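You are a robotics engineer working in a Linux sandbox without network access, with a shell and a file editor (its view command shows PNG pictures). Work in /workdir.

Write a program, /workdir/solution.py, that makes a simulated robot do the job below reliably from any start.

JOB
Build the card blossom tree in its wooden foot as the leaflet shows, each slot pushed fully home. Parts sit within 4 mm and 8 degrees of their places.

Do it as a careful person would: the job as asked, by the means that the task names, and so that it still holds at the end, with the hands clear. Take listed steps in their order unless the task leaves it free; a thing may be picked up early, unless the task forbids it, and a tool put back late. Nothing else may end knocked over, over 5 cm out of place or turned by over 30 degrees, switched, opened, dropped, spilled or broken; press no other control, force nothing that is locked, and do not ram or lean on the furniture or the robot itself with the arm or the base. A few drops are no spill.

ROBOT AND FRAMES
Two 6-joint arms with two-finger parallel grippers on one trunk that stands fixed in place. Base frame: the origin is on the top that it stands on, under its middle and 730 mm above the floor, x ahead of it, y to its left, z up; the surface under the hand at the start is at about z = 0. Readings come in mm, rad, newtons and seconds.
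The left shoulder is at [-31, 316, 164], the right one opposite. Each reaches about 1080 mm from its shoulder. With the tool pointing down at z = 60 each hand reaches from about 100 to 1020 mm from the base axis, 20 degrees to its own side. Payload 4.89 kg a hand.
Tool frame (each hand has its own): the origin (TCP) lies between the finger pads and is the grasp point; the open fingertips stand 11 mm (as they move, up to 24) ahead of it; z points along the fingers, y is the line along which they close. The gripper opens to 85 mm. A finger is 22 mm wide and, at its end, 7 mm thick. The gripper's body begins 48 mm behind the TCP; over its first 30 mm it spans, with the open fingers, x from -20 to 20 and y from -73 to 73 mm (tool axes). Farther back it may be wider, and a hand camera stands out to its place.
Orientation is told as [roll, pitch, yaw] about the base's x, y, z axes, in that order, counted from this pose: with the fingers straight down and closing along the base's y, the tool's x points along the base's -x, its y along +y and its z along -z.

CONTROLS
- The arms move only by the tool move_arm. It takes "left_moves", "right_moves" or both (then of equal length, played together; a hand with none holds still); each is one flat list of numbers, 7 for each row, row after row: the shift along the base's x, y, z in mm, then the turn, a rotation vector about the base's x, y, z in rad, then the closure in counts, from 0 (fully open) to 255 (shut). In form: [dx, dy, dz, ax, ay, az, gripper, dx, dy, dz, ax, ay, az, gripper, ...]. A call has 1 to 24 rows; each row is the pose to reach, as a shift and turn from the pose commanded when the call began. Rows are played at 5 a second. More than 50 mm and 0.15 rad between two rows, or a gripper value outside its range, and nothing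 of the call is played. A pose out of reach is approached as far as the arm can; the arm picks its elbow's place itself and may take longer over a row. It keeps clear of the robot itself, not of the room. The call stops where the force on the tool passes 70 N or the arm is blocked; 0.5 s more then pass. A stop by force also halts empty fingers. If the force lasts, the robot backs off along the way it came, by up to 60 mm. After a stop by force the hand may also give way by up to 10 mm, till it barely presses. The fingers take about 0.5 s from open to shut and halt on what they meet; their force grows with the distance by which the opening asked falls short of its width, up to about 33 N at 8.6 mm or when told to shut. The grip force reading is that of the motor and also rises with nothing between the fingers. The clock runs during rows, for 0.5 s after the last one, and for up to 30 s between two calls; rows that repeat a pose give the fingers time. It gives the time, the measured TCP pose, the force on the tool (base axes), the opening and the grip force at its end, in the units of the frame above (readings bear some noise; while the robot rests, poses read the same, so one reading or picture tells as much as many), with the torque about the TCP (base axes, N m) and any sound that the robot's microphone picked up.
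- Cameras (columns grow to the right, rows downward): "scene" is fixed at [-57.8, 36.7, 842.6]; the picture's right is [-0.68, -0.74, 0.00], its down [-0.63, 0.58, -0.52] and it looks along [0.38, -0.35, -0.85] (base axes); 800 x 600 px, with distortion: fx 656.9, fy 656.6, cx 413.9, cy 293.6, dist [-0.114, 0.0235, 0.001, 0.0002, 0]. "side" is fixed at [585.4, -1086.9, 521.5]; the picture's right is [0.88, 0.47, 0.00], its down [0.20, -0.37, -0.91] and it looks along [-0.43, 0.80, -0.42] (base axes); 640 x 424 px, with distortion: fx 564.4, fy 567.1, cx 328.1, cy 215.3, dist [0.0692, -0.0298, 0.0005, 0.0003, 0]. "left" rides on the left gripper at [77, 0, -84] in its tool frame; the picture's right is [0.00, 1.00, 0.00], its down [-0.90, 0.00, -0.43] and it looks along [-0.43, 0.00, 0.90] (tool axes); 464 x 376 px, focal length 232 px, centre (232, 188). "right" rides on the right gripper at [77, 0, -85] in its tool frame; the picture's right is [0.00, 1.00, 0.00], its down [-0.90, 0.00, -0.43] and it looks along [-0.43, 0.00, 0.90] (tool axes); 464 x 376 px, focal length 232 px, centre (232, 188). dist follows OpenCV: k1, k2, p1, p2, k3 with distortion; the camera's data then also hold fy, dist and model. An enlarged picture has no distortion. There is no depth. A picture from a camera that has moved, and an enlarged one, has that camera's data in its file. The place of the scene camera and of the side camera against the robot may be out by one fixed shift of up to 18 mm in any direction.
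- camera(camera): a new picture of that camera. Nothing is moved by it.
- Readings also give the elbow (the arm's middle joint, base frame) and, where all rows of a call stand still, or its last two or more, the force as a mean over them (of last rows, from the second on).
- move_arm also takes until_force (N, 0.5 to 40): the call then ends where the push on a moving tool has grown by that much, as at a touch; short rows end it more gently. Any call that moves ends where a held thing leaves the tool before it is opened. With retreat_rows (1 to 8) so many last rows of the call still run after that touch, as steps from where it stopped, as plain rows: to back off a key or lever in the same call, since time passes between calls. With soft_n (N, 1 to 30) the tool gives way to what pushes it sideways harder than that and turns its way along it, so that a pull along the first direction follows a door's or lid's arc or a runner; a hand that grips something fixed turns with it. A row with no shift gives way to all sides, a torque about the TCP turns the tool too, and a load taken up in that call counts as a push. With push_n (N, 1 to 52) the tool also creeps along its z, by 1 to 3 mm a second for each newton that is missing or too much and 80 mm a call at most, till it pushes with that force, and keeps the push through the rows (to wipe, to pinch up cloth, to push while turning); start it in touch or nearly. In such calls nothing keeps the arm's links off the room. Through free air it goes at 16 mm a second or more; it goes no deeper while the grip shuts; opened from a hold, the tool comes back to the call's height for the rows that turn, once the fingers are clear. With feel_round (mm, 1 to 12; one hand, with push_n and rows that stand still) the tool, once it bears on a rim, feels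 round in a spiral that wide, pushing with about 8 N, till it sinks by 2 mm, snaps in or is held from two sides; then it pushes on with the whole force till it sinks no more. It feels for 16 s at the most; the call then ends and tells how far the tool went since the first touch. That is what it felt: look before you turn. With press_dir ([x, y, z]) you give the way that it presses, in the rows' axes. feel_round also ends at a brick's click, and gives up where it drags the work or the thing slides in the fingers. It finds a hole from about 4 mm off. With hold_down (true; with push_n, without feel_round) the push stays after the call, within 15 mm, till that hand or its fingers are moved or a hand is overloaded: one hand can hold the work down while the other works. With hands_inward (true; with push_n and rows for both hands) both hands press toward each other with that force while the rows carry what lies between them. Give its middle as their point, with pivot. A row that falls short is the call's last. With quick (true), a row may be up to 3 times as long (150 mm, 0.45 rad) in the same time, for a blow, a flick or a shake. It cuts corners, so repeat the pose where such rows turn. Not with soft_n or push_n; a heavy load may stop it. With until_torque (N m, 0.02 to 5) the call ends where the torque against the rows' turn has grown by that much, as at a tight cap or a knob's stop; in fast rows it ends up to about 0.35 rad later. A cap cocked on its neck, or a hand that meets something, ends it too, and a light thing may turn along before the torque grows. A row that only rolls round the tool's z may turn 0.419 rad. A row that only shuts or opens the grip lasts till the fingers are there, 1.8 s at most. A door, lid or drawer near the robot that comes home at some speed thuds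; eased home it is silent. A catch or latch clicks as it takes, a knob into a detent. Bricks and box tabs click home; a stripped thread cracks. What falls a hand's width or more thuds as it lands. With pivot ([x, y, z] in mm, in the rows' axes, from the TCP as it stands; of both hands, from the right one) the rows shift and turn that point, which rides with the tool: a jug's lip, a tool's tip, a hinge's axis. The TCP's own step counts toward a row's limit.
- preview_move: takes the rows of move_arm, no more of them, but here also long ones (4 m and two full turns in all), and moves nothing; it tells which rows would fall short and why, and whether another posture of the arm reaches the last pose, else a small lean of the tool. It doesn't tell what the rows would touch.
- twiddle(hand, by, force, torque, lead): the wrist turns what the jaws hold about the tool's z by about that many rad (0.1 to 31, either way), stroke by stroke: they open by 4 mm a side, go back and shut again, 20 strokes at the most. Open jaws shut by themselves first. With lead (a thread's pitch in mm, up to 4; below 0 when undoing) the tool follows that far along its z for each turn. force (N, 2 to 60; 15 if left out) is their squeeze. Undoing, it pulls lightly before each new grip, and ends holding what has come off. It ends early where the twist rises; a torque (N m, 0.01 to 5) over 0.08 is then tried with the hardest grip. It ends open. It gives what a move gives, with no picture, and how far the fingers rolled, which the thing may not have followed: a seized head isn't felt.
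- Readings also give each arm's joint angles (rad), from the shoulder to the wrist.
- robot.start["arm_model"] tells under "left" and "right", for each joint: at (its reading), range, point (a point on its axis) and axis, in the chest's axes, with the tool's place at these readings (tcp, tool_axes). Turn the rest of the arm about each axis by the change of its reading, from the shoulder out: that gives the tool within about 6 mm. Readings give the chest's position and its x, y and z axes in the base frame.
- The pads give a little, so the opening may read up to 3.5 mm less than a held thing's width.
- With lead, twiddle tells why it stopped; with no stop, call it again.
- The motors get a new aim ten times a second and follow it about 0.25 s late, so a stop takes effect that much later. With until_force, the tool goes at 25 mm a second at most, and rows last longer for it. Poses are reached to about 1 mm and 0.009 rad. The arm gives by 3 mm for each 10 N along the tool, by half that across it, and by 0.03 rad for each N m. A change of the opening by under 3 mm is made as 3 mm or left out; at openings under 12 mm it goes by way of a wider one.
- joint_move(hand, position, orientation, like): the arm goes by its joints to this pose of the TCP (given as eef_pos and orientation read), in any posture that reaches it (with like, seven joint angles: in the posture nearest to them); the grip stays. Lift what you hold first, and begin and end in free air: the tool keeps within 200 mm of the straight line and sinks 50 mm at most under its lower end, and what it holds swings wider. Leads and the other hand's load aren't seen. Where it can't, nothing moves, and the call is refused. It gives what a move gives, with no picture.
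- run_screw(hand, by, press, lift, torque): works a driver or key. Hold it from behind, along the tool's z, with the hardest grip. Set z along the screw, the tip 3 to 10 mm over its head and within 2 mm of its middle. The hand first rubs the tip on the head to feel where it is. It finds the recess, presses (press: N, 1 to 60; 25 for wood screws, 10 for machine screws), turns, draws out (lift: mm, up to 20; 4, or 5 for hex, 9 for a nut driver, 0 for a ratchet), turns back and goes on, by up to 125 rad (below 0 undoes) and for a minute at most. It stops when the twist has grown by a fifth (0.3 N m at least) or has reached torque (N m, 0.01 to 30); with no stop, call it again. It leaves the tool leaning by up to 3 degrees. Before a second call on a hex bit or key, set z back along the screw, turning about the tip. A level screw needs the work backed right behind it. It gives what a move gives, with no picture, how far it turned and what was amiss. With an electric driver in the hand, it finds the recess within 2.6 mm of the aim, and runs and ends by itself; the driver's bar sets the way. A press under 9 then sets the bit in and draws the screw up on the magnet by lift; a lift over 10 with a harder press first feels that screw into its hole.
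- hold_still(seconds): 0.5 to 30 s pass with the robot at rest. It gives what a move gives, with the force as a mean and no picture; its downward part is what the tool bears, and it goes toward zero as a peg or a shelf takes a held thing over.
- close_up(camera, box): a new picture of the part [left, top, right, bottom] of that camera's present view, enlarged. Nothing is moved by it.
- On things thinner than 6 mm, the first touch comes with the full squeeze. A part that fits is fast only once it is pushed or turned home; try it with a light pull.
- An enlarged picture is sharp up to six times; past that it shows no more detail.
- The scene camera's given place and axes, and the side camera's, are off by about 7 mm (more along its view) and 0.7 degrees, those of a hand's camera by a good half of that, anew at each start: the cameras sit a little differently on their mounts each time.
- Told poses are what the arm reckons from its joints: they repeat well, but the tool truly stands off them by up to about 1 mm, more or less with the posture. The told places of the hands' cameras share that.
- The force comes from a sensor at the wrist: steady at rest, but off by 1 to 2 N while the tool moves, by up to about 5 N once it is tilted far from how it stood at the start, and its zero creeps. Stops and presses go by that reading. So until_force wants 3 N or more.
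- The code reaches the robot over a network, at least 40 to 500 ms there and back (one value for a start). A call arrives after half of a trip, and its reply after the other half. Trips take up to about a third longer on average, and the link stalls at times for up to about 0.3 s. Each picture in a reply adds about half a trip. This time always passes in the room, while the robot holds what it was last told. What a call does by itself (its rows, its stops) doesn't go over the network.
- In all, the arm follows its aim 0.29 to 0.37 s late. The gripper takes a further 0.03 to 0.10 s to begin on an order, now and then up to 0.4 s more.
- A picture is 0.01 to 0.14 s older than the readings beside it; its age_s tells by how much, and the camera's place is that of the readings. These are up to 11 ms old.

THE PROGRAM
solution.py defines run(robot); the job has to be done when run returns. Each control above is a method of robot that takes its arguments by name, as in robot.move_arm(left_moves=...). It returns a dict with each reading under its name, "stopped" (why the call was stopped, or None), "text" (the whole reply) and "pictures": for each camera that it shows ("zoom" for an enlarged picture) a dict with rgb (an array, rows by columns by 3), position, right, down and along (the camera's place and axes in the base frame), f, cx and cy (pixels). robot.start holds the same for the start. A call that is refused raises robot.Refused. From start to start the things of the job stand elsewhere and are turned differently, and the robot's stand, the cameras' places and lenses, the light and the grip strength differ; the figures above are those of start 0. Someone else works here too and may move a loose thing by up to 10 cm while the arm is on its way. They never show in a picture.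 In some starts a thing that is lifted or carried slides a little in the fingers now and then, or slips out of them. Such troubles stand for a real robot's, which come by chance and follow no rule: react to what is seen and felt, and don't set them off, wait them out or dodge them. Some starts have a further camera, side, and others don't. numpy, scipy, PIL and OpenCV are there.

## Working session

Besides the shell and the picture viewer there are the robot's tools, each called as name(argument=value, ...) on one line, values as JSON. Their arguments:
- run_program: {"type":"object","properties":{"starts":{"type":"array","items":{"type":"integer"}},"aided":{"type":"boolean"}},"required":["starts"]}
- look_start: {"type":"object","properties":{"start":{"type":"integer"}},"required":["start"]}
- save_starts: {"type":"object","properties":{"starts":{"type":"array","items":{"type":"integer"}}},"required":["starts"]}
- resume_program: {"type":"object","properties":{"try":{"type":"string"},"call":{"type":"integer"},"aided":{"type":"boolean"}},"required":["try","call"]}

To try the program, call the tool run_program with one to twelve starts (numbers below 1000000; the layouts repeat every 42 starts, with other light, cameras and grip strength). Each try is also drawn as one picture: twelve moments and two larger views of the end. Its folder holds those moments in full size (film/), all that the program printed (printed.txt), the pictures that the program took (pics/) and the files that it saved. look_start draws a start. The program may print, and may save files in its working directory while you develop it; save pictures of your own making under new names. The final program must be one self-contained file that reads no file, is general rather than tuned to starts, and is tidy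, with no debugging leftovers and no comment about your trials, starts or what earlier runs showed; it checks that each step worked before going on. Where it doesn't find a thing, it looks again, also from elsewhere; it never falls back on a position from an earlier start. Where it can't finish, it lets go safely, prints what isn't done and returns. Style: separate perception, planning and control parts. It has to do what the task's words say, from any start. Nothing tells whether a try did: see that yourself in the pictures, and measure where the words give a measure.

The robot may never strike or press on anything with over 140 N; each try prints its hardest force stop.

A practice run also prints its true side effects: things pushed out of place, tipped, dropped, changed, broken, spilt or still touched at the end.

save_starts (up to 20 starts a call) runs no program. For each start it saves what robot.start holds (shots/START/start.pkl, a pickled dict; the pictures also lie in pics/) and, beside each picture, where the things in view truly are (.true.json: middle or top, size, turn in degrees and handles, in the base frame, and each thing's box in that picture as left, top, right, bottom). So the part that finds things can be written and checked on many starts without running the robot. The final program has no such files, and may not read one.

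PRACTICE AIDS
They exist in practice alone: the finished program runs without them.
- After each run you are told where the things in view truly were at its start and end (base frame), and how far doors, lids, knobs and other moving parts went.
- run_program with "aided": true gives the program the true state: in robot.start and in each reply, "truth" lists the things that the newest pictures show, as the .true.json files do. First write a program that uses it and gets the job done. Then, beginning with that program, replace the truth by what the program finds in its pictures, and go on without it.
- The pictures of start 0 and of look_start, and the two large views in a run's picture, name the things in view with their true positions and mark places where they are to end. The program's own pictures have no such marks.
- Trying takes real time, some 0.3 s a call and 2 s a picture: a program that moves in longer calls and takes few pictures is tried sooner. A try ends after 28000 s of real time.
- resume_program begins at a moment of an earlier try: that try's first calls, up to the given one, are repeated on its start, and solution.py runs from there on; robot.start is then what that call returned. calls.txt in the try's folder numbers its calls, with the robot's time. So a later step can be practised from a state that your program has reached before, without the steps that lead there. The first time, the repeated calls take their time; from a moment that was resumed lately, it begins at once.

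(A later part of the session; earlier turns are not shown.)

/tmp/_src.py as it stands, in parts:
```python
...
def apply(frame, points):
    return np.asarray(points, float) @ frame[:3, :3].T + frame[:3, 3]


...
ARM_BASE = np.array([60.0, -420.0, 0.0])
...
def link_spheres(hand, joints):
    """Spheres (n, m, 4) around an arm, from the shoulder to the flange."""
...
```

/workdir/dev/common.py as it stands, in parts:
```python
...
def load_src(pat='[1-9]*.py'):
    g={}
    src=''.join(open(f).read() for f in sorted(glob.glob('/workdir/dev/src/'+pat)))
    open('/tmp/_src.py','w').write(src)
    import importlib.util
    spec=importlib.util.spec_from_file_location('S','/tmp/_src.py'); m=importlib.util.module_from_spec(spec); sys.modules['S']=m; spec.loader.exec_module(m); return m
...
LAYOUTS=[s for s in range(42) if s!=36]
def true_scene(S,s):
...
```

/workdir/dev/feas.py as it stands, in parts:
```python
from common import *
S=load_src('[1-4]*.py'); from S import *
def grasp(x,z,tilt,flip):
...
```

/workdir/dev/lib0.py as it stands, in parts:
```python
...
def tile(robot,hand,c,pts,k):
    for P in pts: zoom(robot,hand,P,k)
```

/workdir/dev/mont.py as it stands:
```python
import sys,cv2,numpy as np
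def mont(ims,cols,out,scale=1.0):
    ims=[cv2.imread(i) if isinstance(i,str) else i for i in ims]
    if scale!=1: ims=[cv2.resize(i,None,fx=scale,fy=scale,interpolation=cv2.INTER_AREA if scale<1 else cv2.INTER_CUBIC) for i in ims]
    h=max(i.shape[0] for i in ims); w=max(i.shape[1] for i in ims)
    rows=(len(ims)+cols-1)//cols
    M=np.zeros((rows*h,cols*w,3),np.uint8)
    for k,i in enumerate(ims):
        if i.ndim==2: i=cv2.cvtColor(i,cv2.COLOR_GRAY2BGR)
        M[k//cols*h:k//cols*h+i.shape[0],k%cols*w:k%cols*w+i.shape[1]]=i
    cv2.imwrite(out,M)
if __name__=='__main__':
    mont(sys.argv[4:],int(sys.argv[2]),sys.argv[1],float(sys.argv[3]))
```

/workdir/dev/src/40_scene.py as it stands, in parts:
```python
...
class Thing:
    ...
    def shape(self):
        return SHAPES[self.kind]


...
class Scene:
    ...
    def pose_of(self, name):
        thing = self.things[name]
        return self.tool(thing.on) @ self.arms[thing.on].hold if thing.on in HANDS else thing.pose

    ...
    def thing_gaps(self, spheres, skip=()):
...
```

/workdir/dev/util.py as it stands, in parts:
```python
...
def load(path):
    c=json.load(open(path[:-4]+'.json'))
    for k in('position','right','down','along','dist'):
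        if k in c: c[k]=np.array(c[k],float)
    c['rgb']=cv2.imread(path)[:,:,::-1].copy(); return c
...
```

View /workdir/start0/pics/000_scene.png

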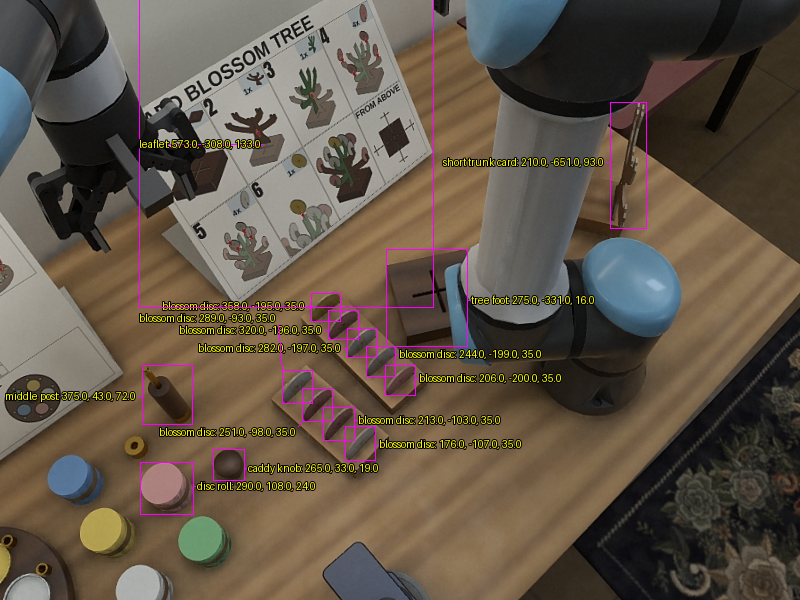

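```bash
cd /workdir/dev; cat > topview.py <<'EOF'
from common import *
from mont import mont
S=load_src('[1-4]*.py'); from S import *
def top(sc,label,size=0.3,arms=False):
    W,H=int(1250*size),int(800*size); im=np.full((H,W,3),255,np.uint8)
    px=lambda P:np.round(np.stack([(450-P[...,1])*size,(720-P[...,0])*size],-1)).astype(np.int32)
    for b in (ARM_BASE,ARM_BASE*[1,-1,1]):
        cv2.circle(im,tuple(px(b).tolist()),int(76*size),(90,90,90),-1); cv2.circle(im,tuple(px(b).tolist()),int(220*size),(200,200,200),1)
    cv2.circle(im,tuple(px(np.zeros(3)).tolist()),int(52*size),(90,90,90),-1)
    for n,t in sc.things.items():
        F=sc.pose_of(n)
        if isinstance(t.shape,Box): cv2.polylines(im,[px(apply(F,t.shape.top))],True,(20,40,90) if n=='foot' else (90,160,200),2 if n=='foot' else 1)
        else:
            o=t.shape.outline; a,b=o[:,0].min(),o[:,0].max(); h=t.shape.half_thickness
            cv2.polylines(im,[px(apply(F,[(a,-h,0),(b,-h,0),(b,h,0),(a,h,0)]))],True,{'short':(0,60,140),'tall':(0,150,0),'leaflet':(150,150,150)}.get(n,(200,0,200)),1)
    cv2.putText(im,label,(4,20),0,0.6,(0,0,255),2); cv2.rectangle(im,(0,0),(W-1,H-1),(0,0,0))
    return im
if __name__=='__main__':
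    mont([top(true_scene(S,s)[0],str(s),0.22) for s in LAYOUTS],6,'/tmp/top.png')
EOF
python topview.py
```

```text
(no output)
```

View /tmp/top.png

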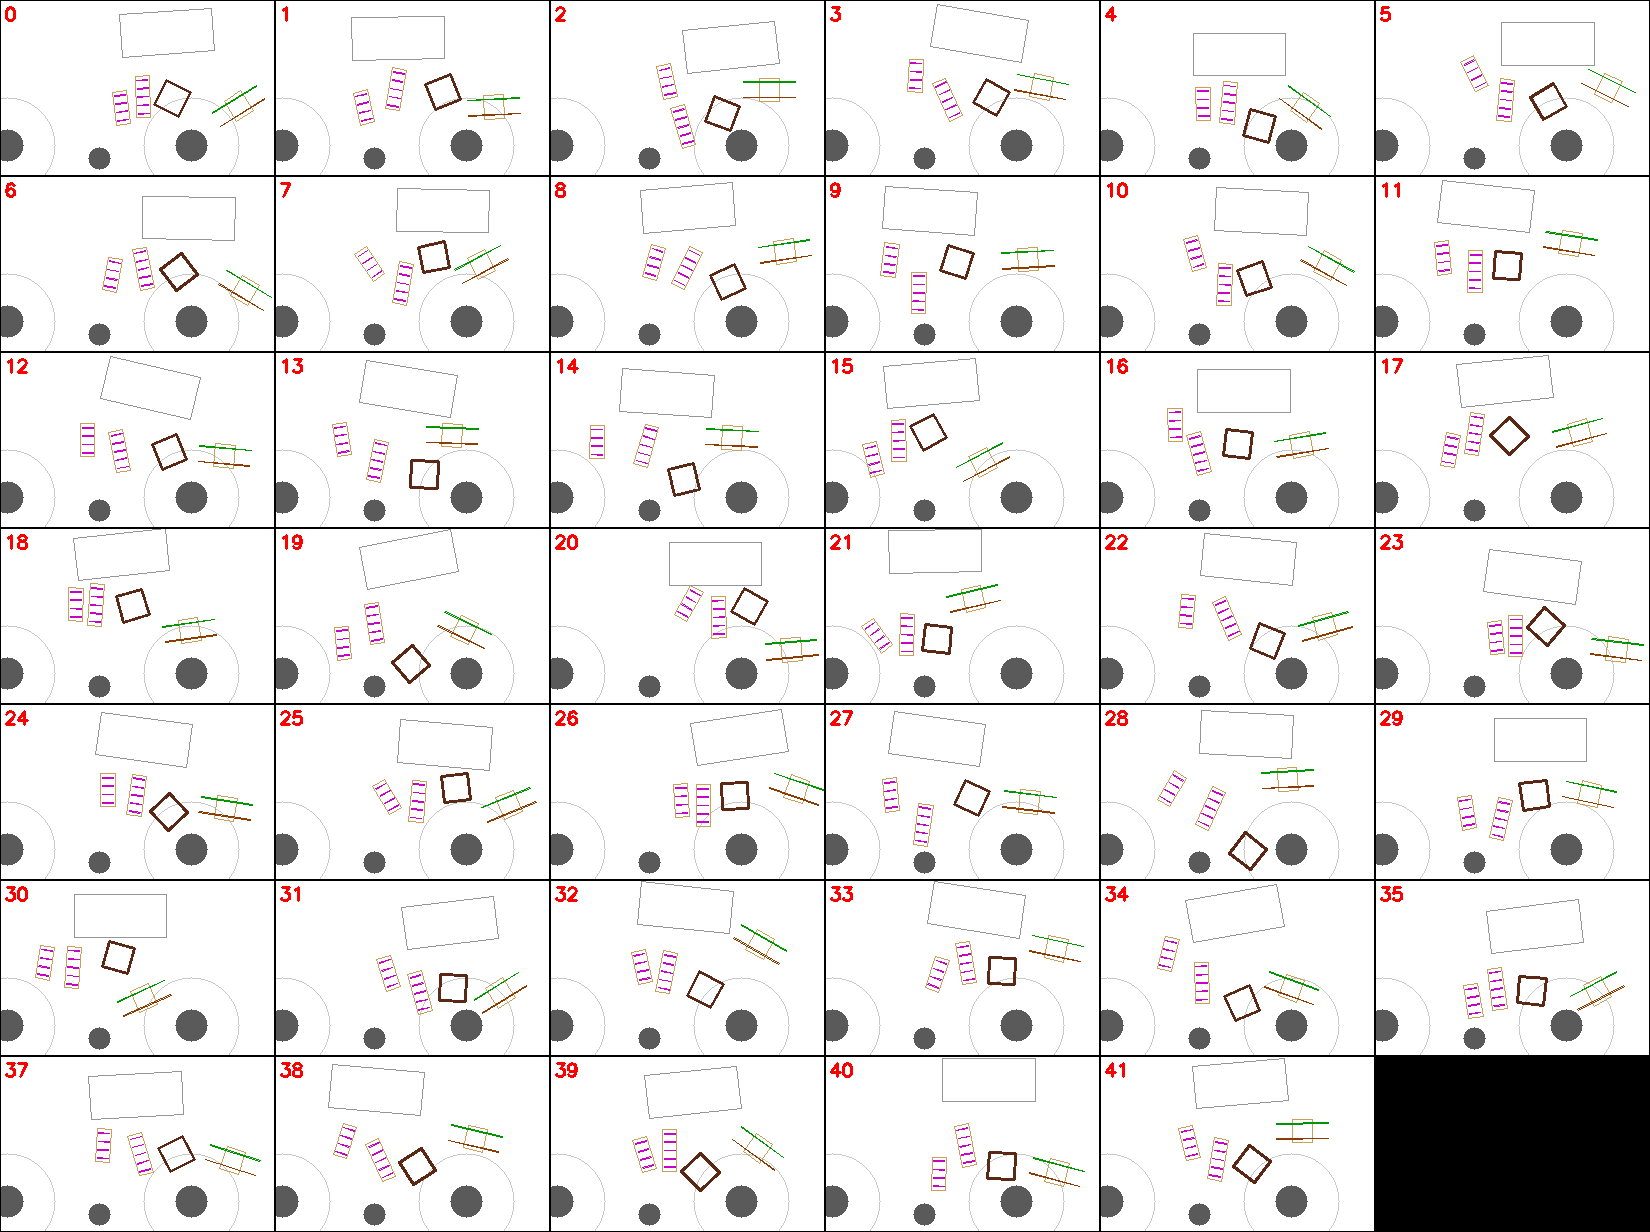

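```bash
cd /workdir/dev; cat > t_head.py <<'EOF'
from common import *
S=load_src('[1-4]*.py'); from S import *
H=np.radians(np.arange(-166,167,2))
def free(sc):
    q=np.tile([0,0.0,1.0,1.0,1.57,0],(len(H),1)); q[:,0]=H
    return sc.thing_gaps(link_spheres('right',q)[:,:16]).min(1)>6
def iv(m):
    d=np.diff(np.r_[0,m.astype(int),0]); return [(int(np.degrees(H[a]).round()),int(np.degrees(H[b-1]).round())) for a,b in zip(np.where(d==1)[0],np.where(d==-1)[0])]
for s in LAYOUTS:
    sc,d=true_scene(S,s); c=d['pictures']['scene']
    print(s,'hR %d hL %d'%(np.degrees(sc.arms['right'].joints[0]),np.degrees(sc.arms['left'].joints[0])),iv(free(sc)),c['position'].round(),c['along'].round(2),round(c['f']),'side' in d['pictures'])
EOF
python t_head.py; python - <<'EOF'
import sys; sys.path.insert(0,'/workdir/dev')
from mont import mont
mont([f'/workdir/shots/{s}/pics/000_scene.png' for s in (1,2,3,5,8,13,19,22,28,30,35,39)],4,'/tmp/m.png',0.5)
EOF
```

```text
0 hR -37 hL 41 [(-100, 166)] [-58.  37. 843.] [ 0.38 -0.35 -0.85] 657 True
1 hR -43 hL 33 [(-166, -152), (-64, 166)] [-234.  152.  756.] [ 0.55 -0.41 -0.73] 691 True
2 hR 0 hL 39 [(-166, -110), (-100, -100), (-86, 166)] [  521. -1261.   864.] [-0.27  0.75 -0.6 ] 742 True
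3 hR -31 hL 29 [(-166, 166)] [ 438. -963.  673.] [-0.21  0.76 -0.61] 697 True
4 hR 0 hL 41 [(-62, 166)] [-203.  219.  628.] [ 0.51 -0.61 -0.6 ] 694 True
5 hR -30 hL 42 [(-166, 166)] [-211.  391. 1111.] [ 0.42 -0.54 -0.73] 742 True
6 hR -33 hL 29 [(-166, -148), (-114, 166)] [250. 154. 928.] [-0.08 -0.52 -0.85] 620 True
7 hR -45 hL 36 [(-166, -116), (-62, 166)] [-244.  213.  704.] [ 0.62 -0.48 -0.63] 742 True
8 hR -37 hL 35 [(-166, 166)] [  357. -1064.   646.] [-0.15  0.79 -0.6 ] 658 True
9 hR 4 hL 10 [(-166, 166)] [  375. -1004.   659.] [-0.08  0.84 -0.54] 742 True
10 hR -40 hL 28 [(-166, 166)] [-203.  276.  701.] [ 0.54 -0.56 -0.63] 742 True
11 hR 3 hL 9 [(-166, 166)] [390. 362. 938.] [-0.17 -0.48 -0.86] 641 True
12 hR -33 hL 37 [(-166, -146), (-76, 166)] [ 15. 178. 886.] [ 0.31 -0.47 -0.83] 631 True
13 hR -15 hL 21 [(-166, 166)] [ 327. -860.  622.] [-0.1   0.83 -0.55] 714 True
14 hR 11 hL 7 [(-166, 166)] [ 194. -766.  812.] [ 0.04  0.64 -0.77] 735 True
15 hR 22 hL -13 [(-166, -98), (-16, 166)] [410. 570. 932.] [-0.12 -0.59 -0.8 ] 742 True
16 hR -15 hL 14 [(-166, -118), (-54, 166)] [  448. -1247.   845.] [-0.17  0.82 -0.55] 742 True
17 hR 0 hL 15 [(-166, 166)] [-86. 195. 897.] [ 0.41 -0.37 -0.84] 621 True
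18 hR -3 hL 14 [(-166, -136), (-30, 166)] [ -22. -796.  666.] [ 0.4   0.69 -0.61] 728 True
19 hR -15 hL 23 [(-166, -152), (-50, 166)] [-246.  286.  756.] [ 0.48 -0.56 -0.68] 598 True
20 hR -72 hL 36 [(-106, 166)] [-362.  443.  825.] [ 0.5  -0.69 -0.53] 742 True
21 hR 18 hL -11 [(-166, 166)] [  83. -714.  722.] [ 0.18  0.74 -0.65] 722 True
22 hR 0 hL 36 [(-166, -142), (-84, 166)] [  -29. -1123.  1050.] [ 0.23  0.64 -0.73] 742 True
23 hR -31 hL 37 [(-108, 166)] [-81. 213. 729.] [ 0.44 -0.59 -0.67] 688 True
24 hR -35 hL 30 [(-166, -146), (-78, 166)] [  285. -1395.   836.] [-0.06  0.83 -0.55] 742 True
25 hR -47 hL 36 [(-166, -152), (-94, 166)] [ 10. 192. 784.] [ 0.34 -0.57 -0.74] 667 True
26 hR -32 hL 28 [(-166, 166)] [-57. 223. 846.] [ 0.43 -0.54 -0.73] 657 True
27 hR -21 hL 17 [(-166, -140), (-58, 166)] [-96. -44. 823.] [ 0.4  -0.27 -0.88] 381 True
28 hR -35 hL 27 [(-166, 166)] [408. 556. 608.] [-0.17 -0.78 -0.6 ] 635 True
29 hR -47 hL 40 [(-166, 166)] [563. 659. 913.] [-0.33 -0.68 -0.65] 742 True
30 hR 21 hL -15 [(-166, -78), (-14, 166)] [  -9. -667.  666.] [ 0.31  0.72 -0.62] 742 True
31 hR -46 hL 29 [(-74, 166)] [319. 296. 840.] [-0.06 -0.63 -0.77] 652 True
32 hR -34 hL 36 [(-166, 166)] [  375. -1026.   611.] [-0.1   0.85 -0.51] 742 True
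33 hR -33 hL 30 [(-166, 166)] [  264. -1065.   713.] [ 0.05  0.77 -0.64] 742 True
34 hR 0 hL 23 [(-166, -164), (-40, 166)] [  80. -868.  664.] [ 0.16  0.8  -0.58] 730 True
35 hR 0 hL 43 [(-70, 166)] [-116.  145.  827.] [ 0.37 -0.42 -0.83] 653 True
37 hR -27 hL 39 [(-166, -142), (-92, 166)] [-106.   22. 1296.] [ 0.3  -0.22 -0.93] 742 True
38 hR -9 hL 16 [(-166, 166)] [359. 347. 896.] [-0.15 -0.52 -0.84] 629 True
39 hR -35 hL 43 [(-166, -150), (-96, 166)] [-135.  172.  779.] [ 0.52 -0.43 -0.74] 685 True
40 hR 0 hL 35 [(-86, 166)] [-41. 199. 791.] [ 0.34 -0.52 -0.78] 688 True
41 hR -38 hL 34 [(-166, 166)] [112. 288. 793.] [ 0.15 -0.63 -0.76] 607 True
```

View /tmp/m.png

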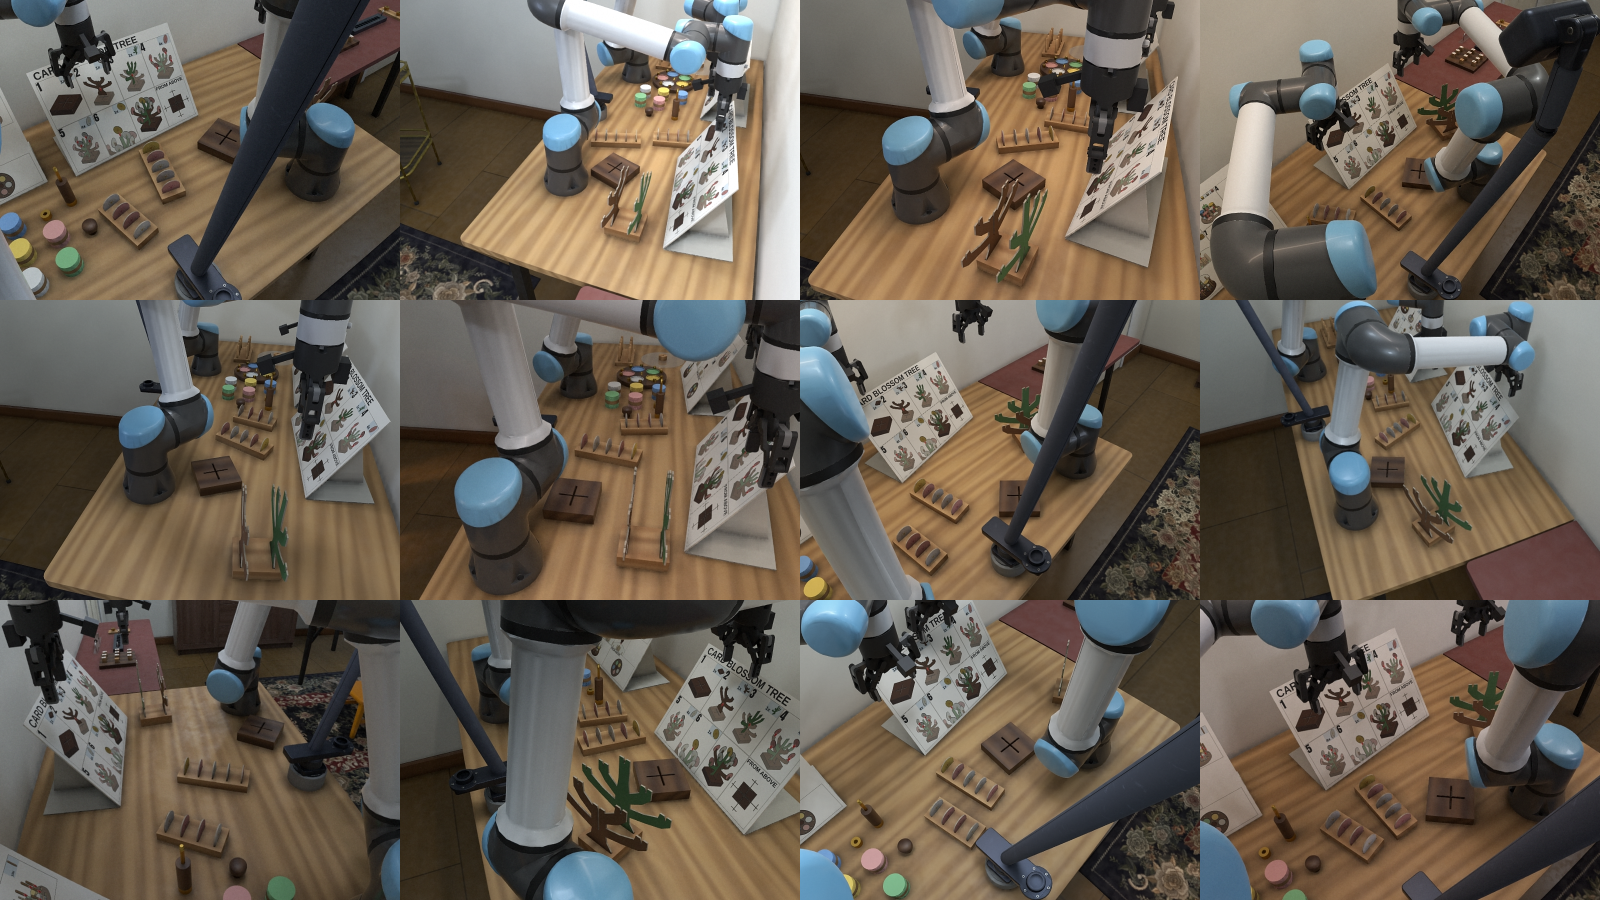

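```bash
cd /workdir; python - <<'EOF'
import json
d=json.load(open('shots/11/pics/000_scene.true.json'))
print(d.keys())
for t in d['things'][:40]:
    if t['name'] in('tree foot','short trunk card','leaflet') : print(t)
print([t for t in d['things'] if t['name']=='blossom disc'][0]); print(sorted({t['name'] for t in d['things']}))
print(open('shots/11/pics/000_left.json').read())
EOF
ls runs/012_start11 runs/012_start11/pics | head -30; head -c 1500 runs/012_start11/calls.txt; cat dev/t_kin.py
```

```text
dict_keys(['time_s', 'things'])
{'name': 'tree foot', 'centre': [315.0, -150.0, 16.0], 'size': [120.0, 120.0, 32.0], 'yaw': -93.0, 'tilt': 0, 'foot_top_z': [0.0, 32.0], 'box': [302, 272, 390, 359]}
{'name': 'short trunk card', 'centre': [380.0, -431.0, 93.0], 'size': [236.0, 3.0, 165.0], 'yaw': -99.0, 'tilt': 1, 'foot_top_z': [10.0, 175.0], 'box': [247, 109, 273, 218]}
{'name': 'leaflet', 'centre': [584.0, -52.0, 133.0], 'size': [420.0, 193.0, 265.0], 'yaw': -96.0, 'tilt': 0, 'foot_top_z': [0.0, 265.0], 'box': [91, 217, 277, 547]}
{'name': 'leaflet', 'centre': [574.0, 483.0, 133.0], 'size': [420.0, 193.0, 265.0], 'yaw': -90.0, 'tilt': 0, 'foot_top_z': [0.0, 265.0]}
{'name': 'blossom disc', 'centre': [212.0, -2.0, 35.0], 'size': [50.0, 3.0, 50.0], 'yaw': -91.0, 'tilt': 0, 'foot_top_z': [10.0, 60.0], 'box': [429, 353, 442, 385]}
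['blossom disc', 'leaflet', 'middle post', 'short trunk card', 'tall trunk card', 'tree foot', 'trunk stand']
{"position": [490.1, 200.0, 424.5], "right": [-0.0033, 1.0, -0.0012], "down": [0.9028, 0.0035, 0.4302], "along": [0.4302, 0.0003, -0.9028], "f": 232.0, "cx": 232.0, "cy": 188.0, "age_s": 0.022}
runs/012_start11:
calls.txt
film
film.png
pics
printed.txt
solution.py

runs/012_start11/pics:
000_left.json
000_left.png
000_right.json
000_right.png
000_scene.json
000_scene.png
000_side.json
000_side.png
010_scene.json
010_scene.png
012_scene.json
012_scene.png
021_scene.json
021_scene.png
023_scene.json
023_scene.png
033_scene.json
033_scene.png
1 1.9 s move_arm
2 3.2 s move_arm
3 6.4 s move_arm
4 7.7 s move_arm
5 8.7 s move_arm
6 9.6 s move_arm
7 11.8 s move_arm
8 11.9 s camera
9 14.2 s move_arm
10 14.3 s camera
11 15.4 s move_arm
12 16.8 s move_arm
13 19.3 s move_arm
14 21.3 s move_arm
15 23.1 s move_arm
16 25.1 s move_arm
17 25.2 s camera
18 27.7 s move_arm
19 27.8 s camera
20 28.9 s move_arm
21 31.3 s move_arm
22 32.6 s move_arm
23 34.4 s move_arm
24 36.3 s move_arm
25 38.1 s move_arm
26 40.0 s move_arm
27 40.1 s camera
28 41.0 s move_arm
29 42.4 s move_arm
import sys,pickle,glob
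src=''.join(open(f).read() for f in sorted(glob.glob('/workdir/dev/src/[1-3]*.py')))
exec(src)
for s in (0,5,20,21):
    d=pickle.load(open(f'/workdir/shots/{s}/start.pkl','rb'))
    for h in HANDS:
        q=np.delete(d['arm_model'][h]['at'],2); T=forward_kinematics(h,q)[0]
        print(h,(T[:3,3]-d[h+'_eef_pos']).round(2),np.abs(T[:3,:3].T-np.array(d['arm_model'][h]['tool_axes'])).max().round(4),np.abs(inverse_kinematics(h,T)[0]-q).max().round(6))
for h,p,o,q in (('left',[378.6,-28.9,404.7],[0.011,-1.119,-1.578],[0.281,-0.215,2.094,2.407,0.529,-0.983]),('right',[408.6,-35.1,257.8],[-0.006,-0.544,-0.098],[0.761,-0.033,2.025,2.365,1.977,0.784])):
    T=np.eye(4);T[:3,:3]=Rotation.from_euler('xyz',o).as_matrix(); T=T@TOOL_DOWN; T[:3,3]=p
    print((inverse_kinematics(h,T)[0]-q).round(3))
```

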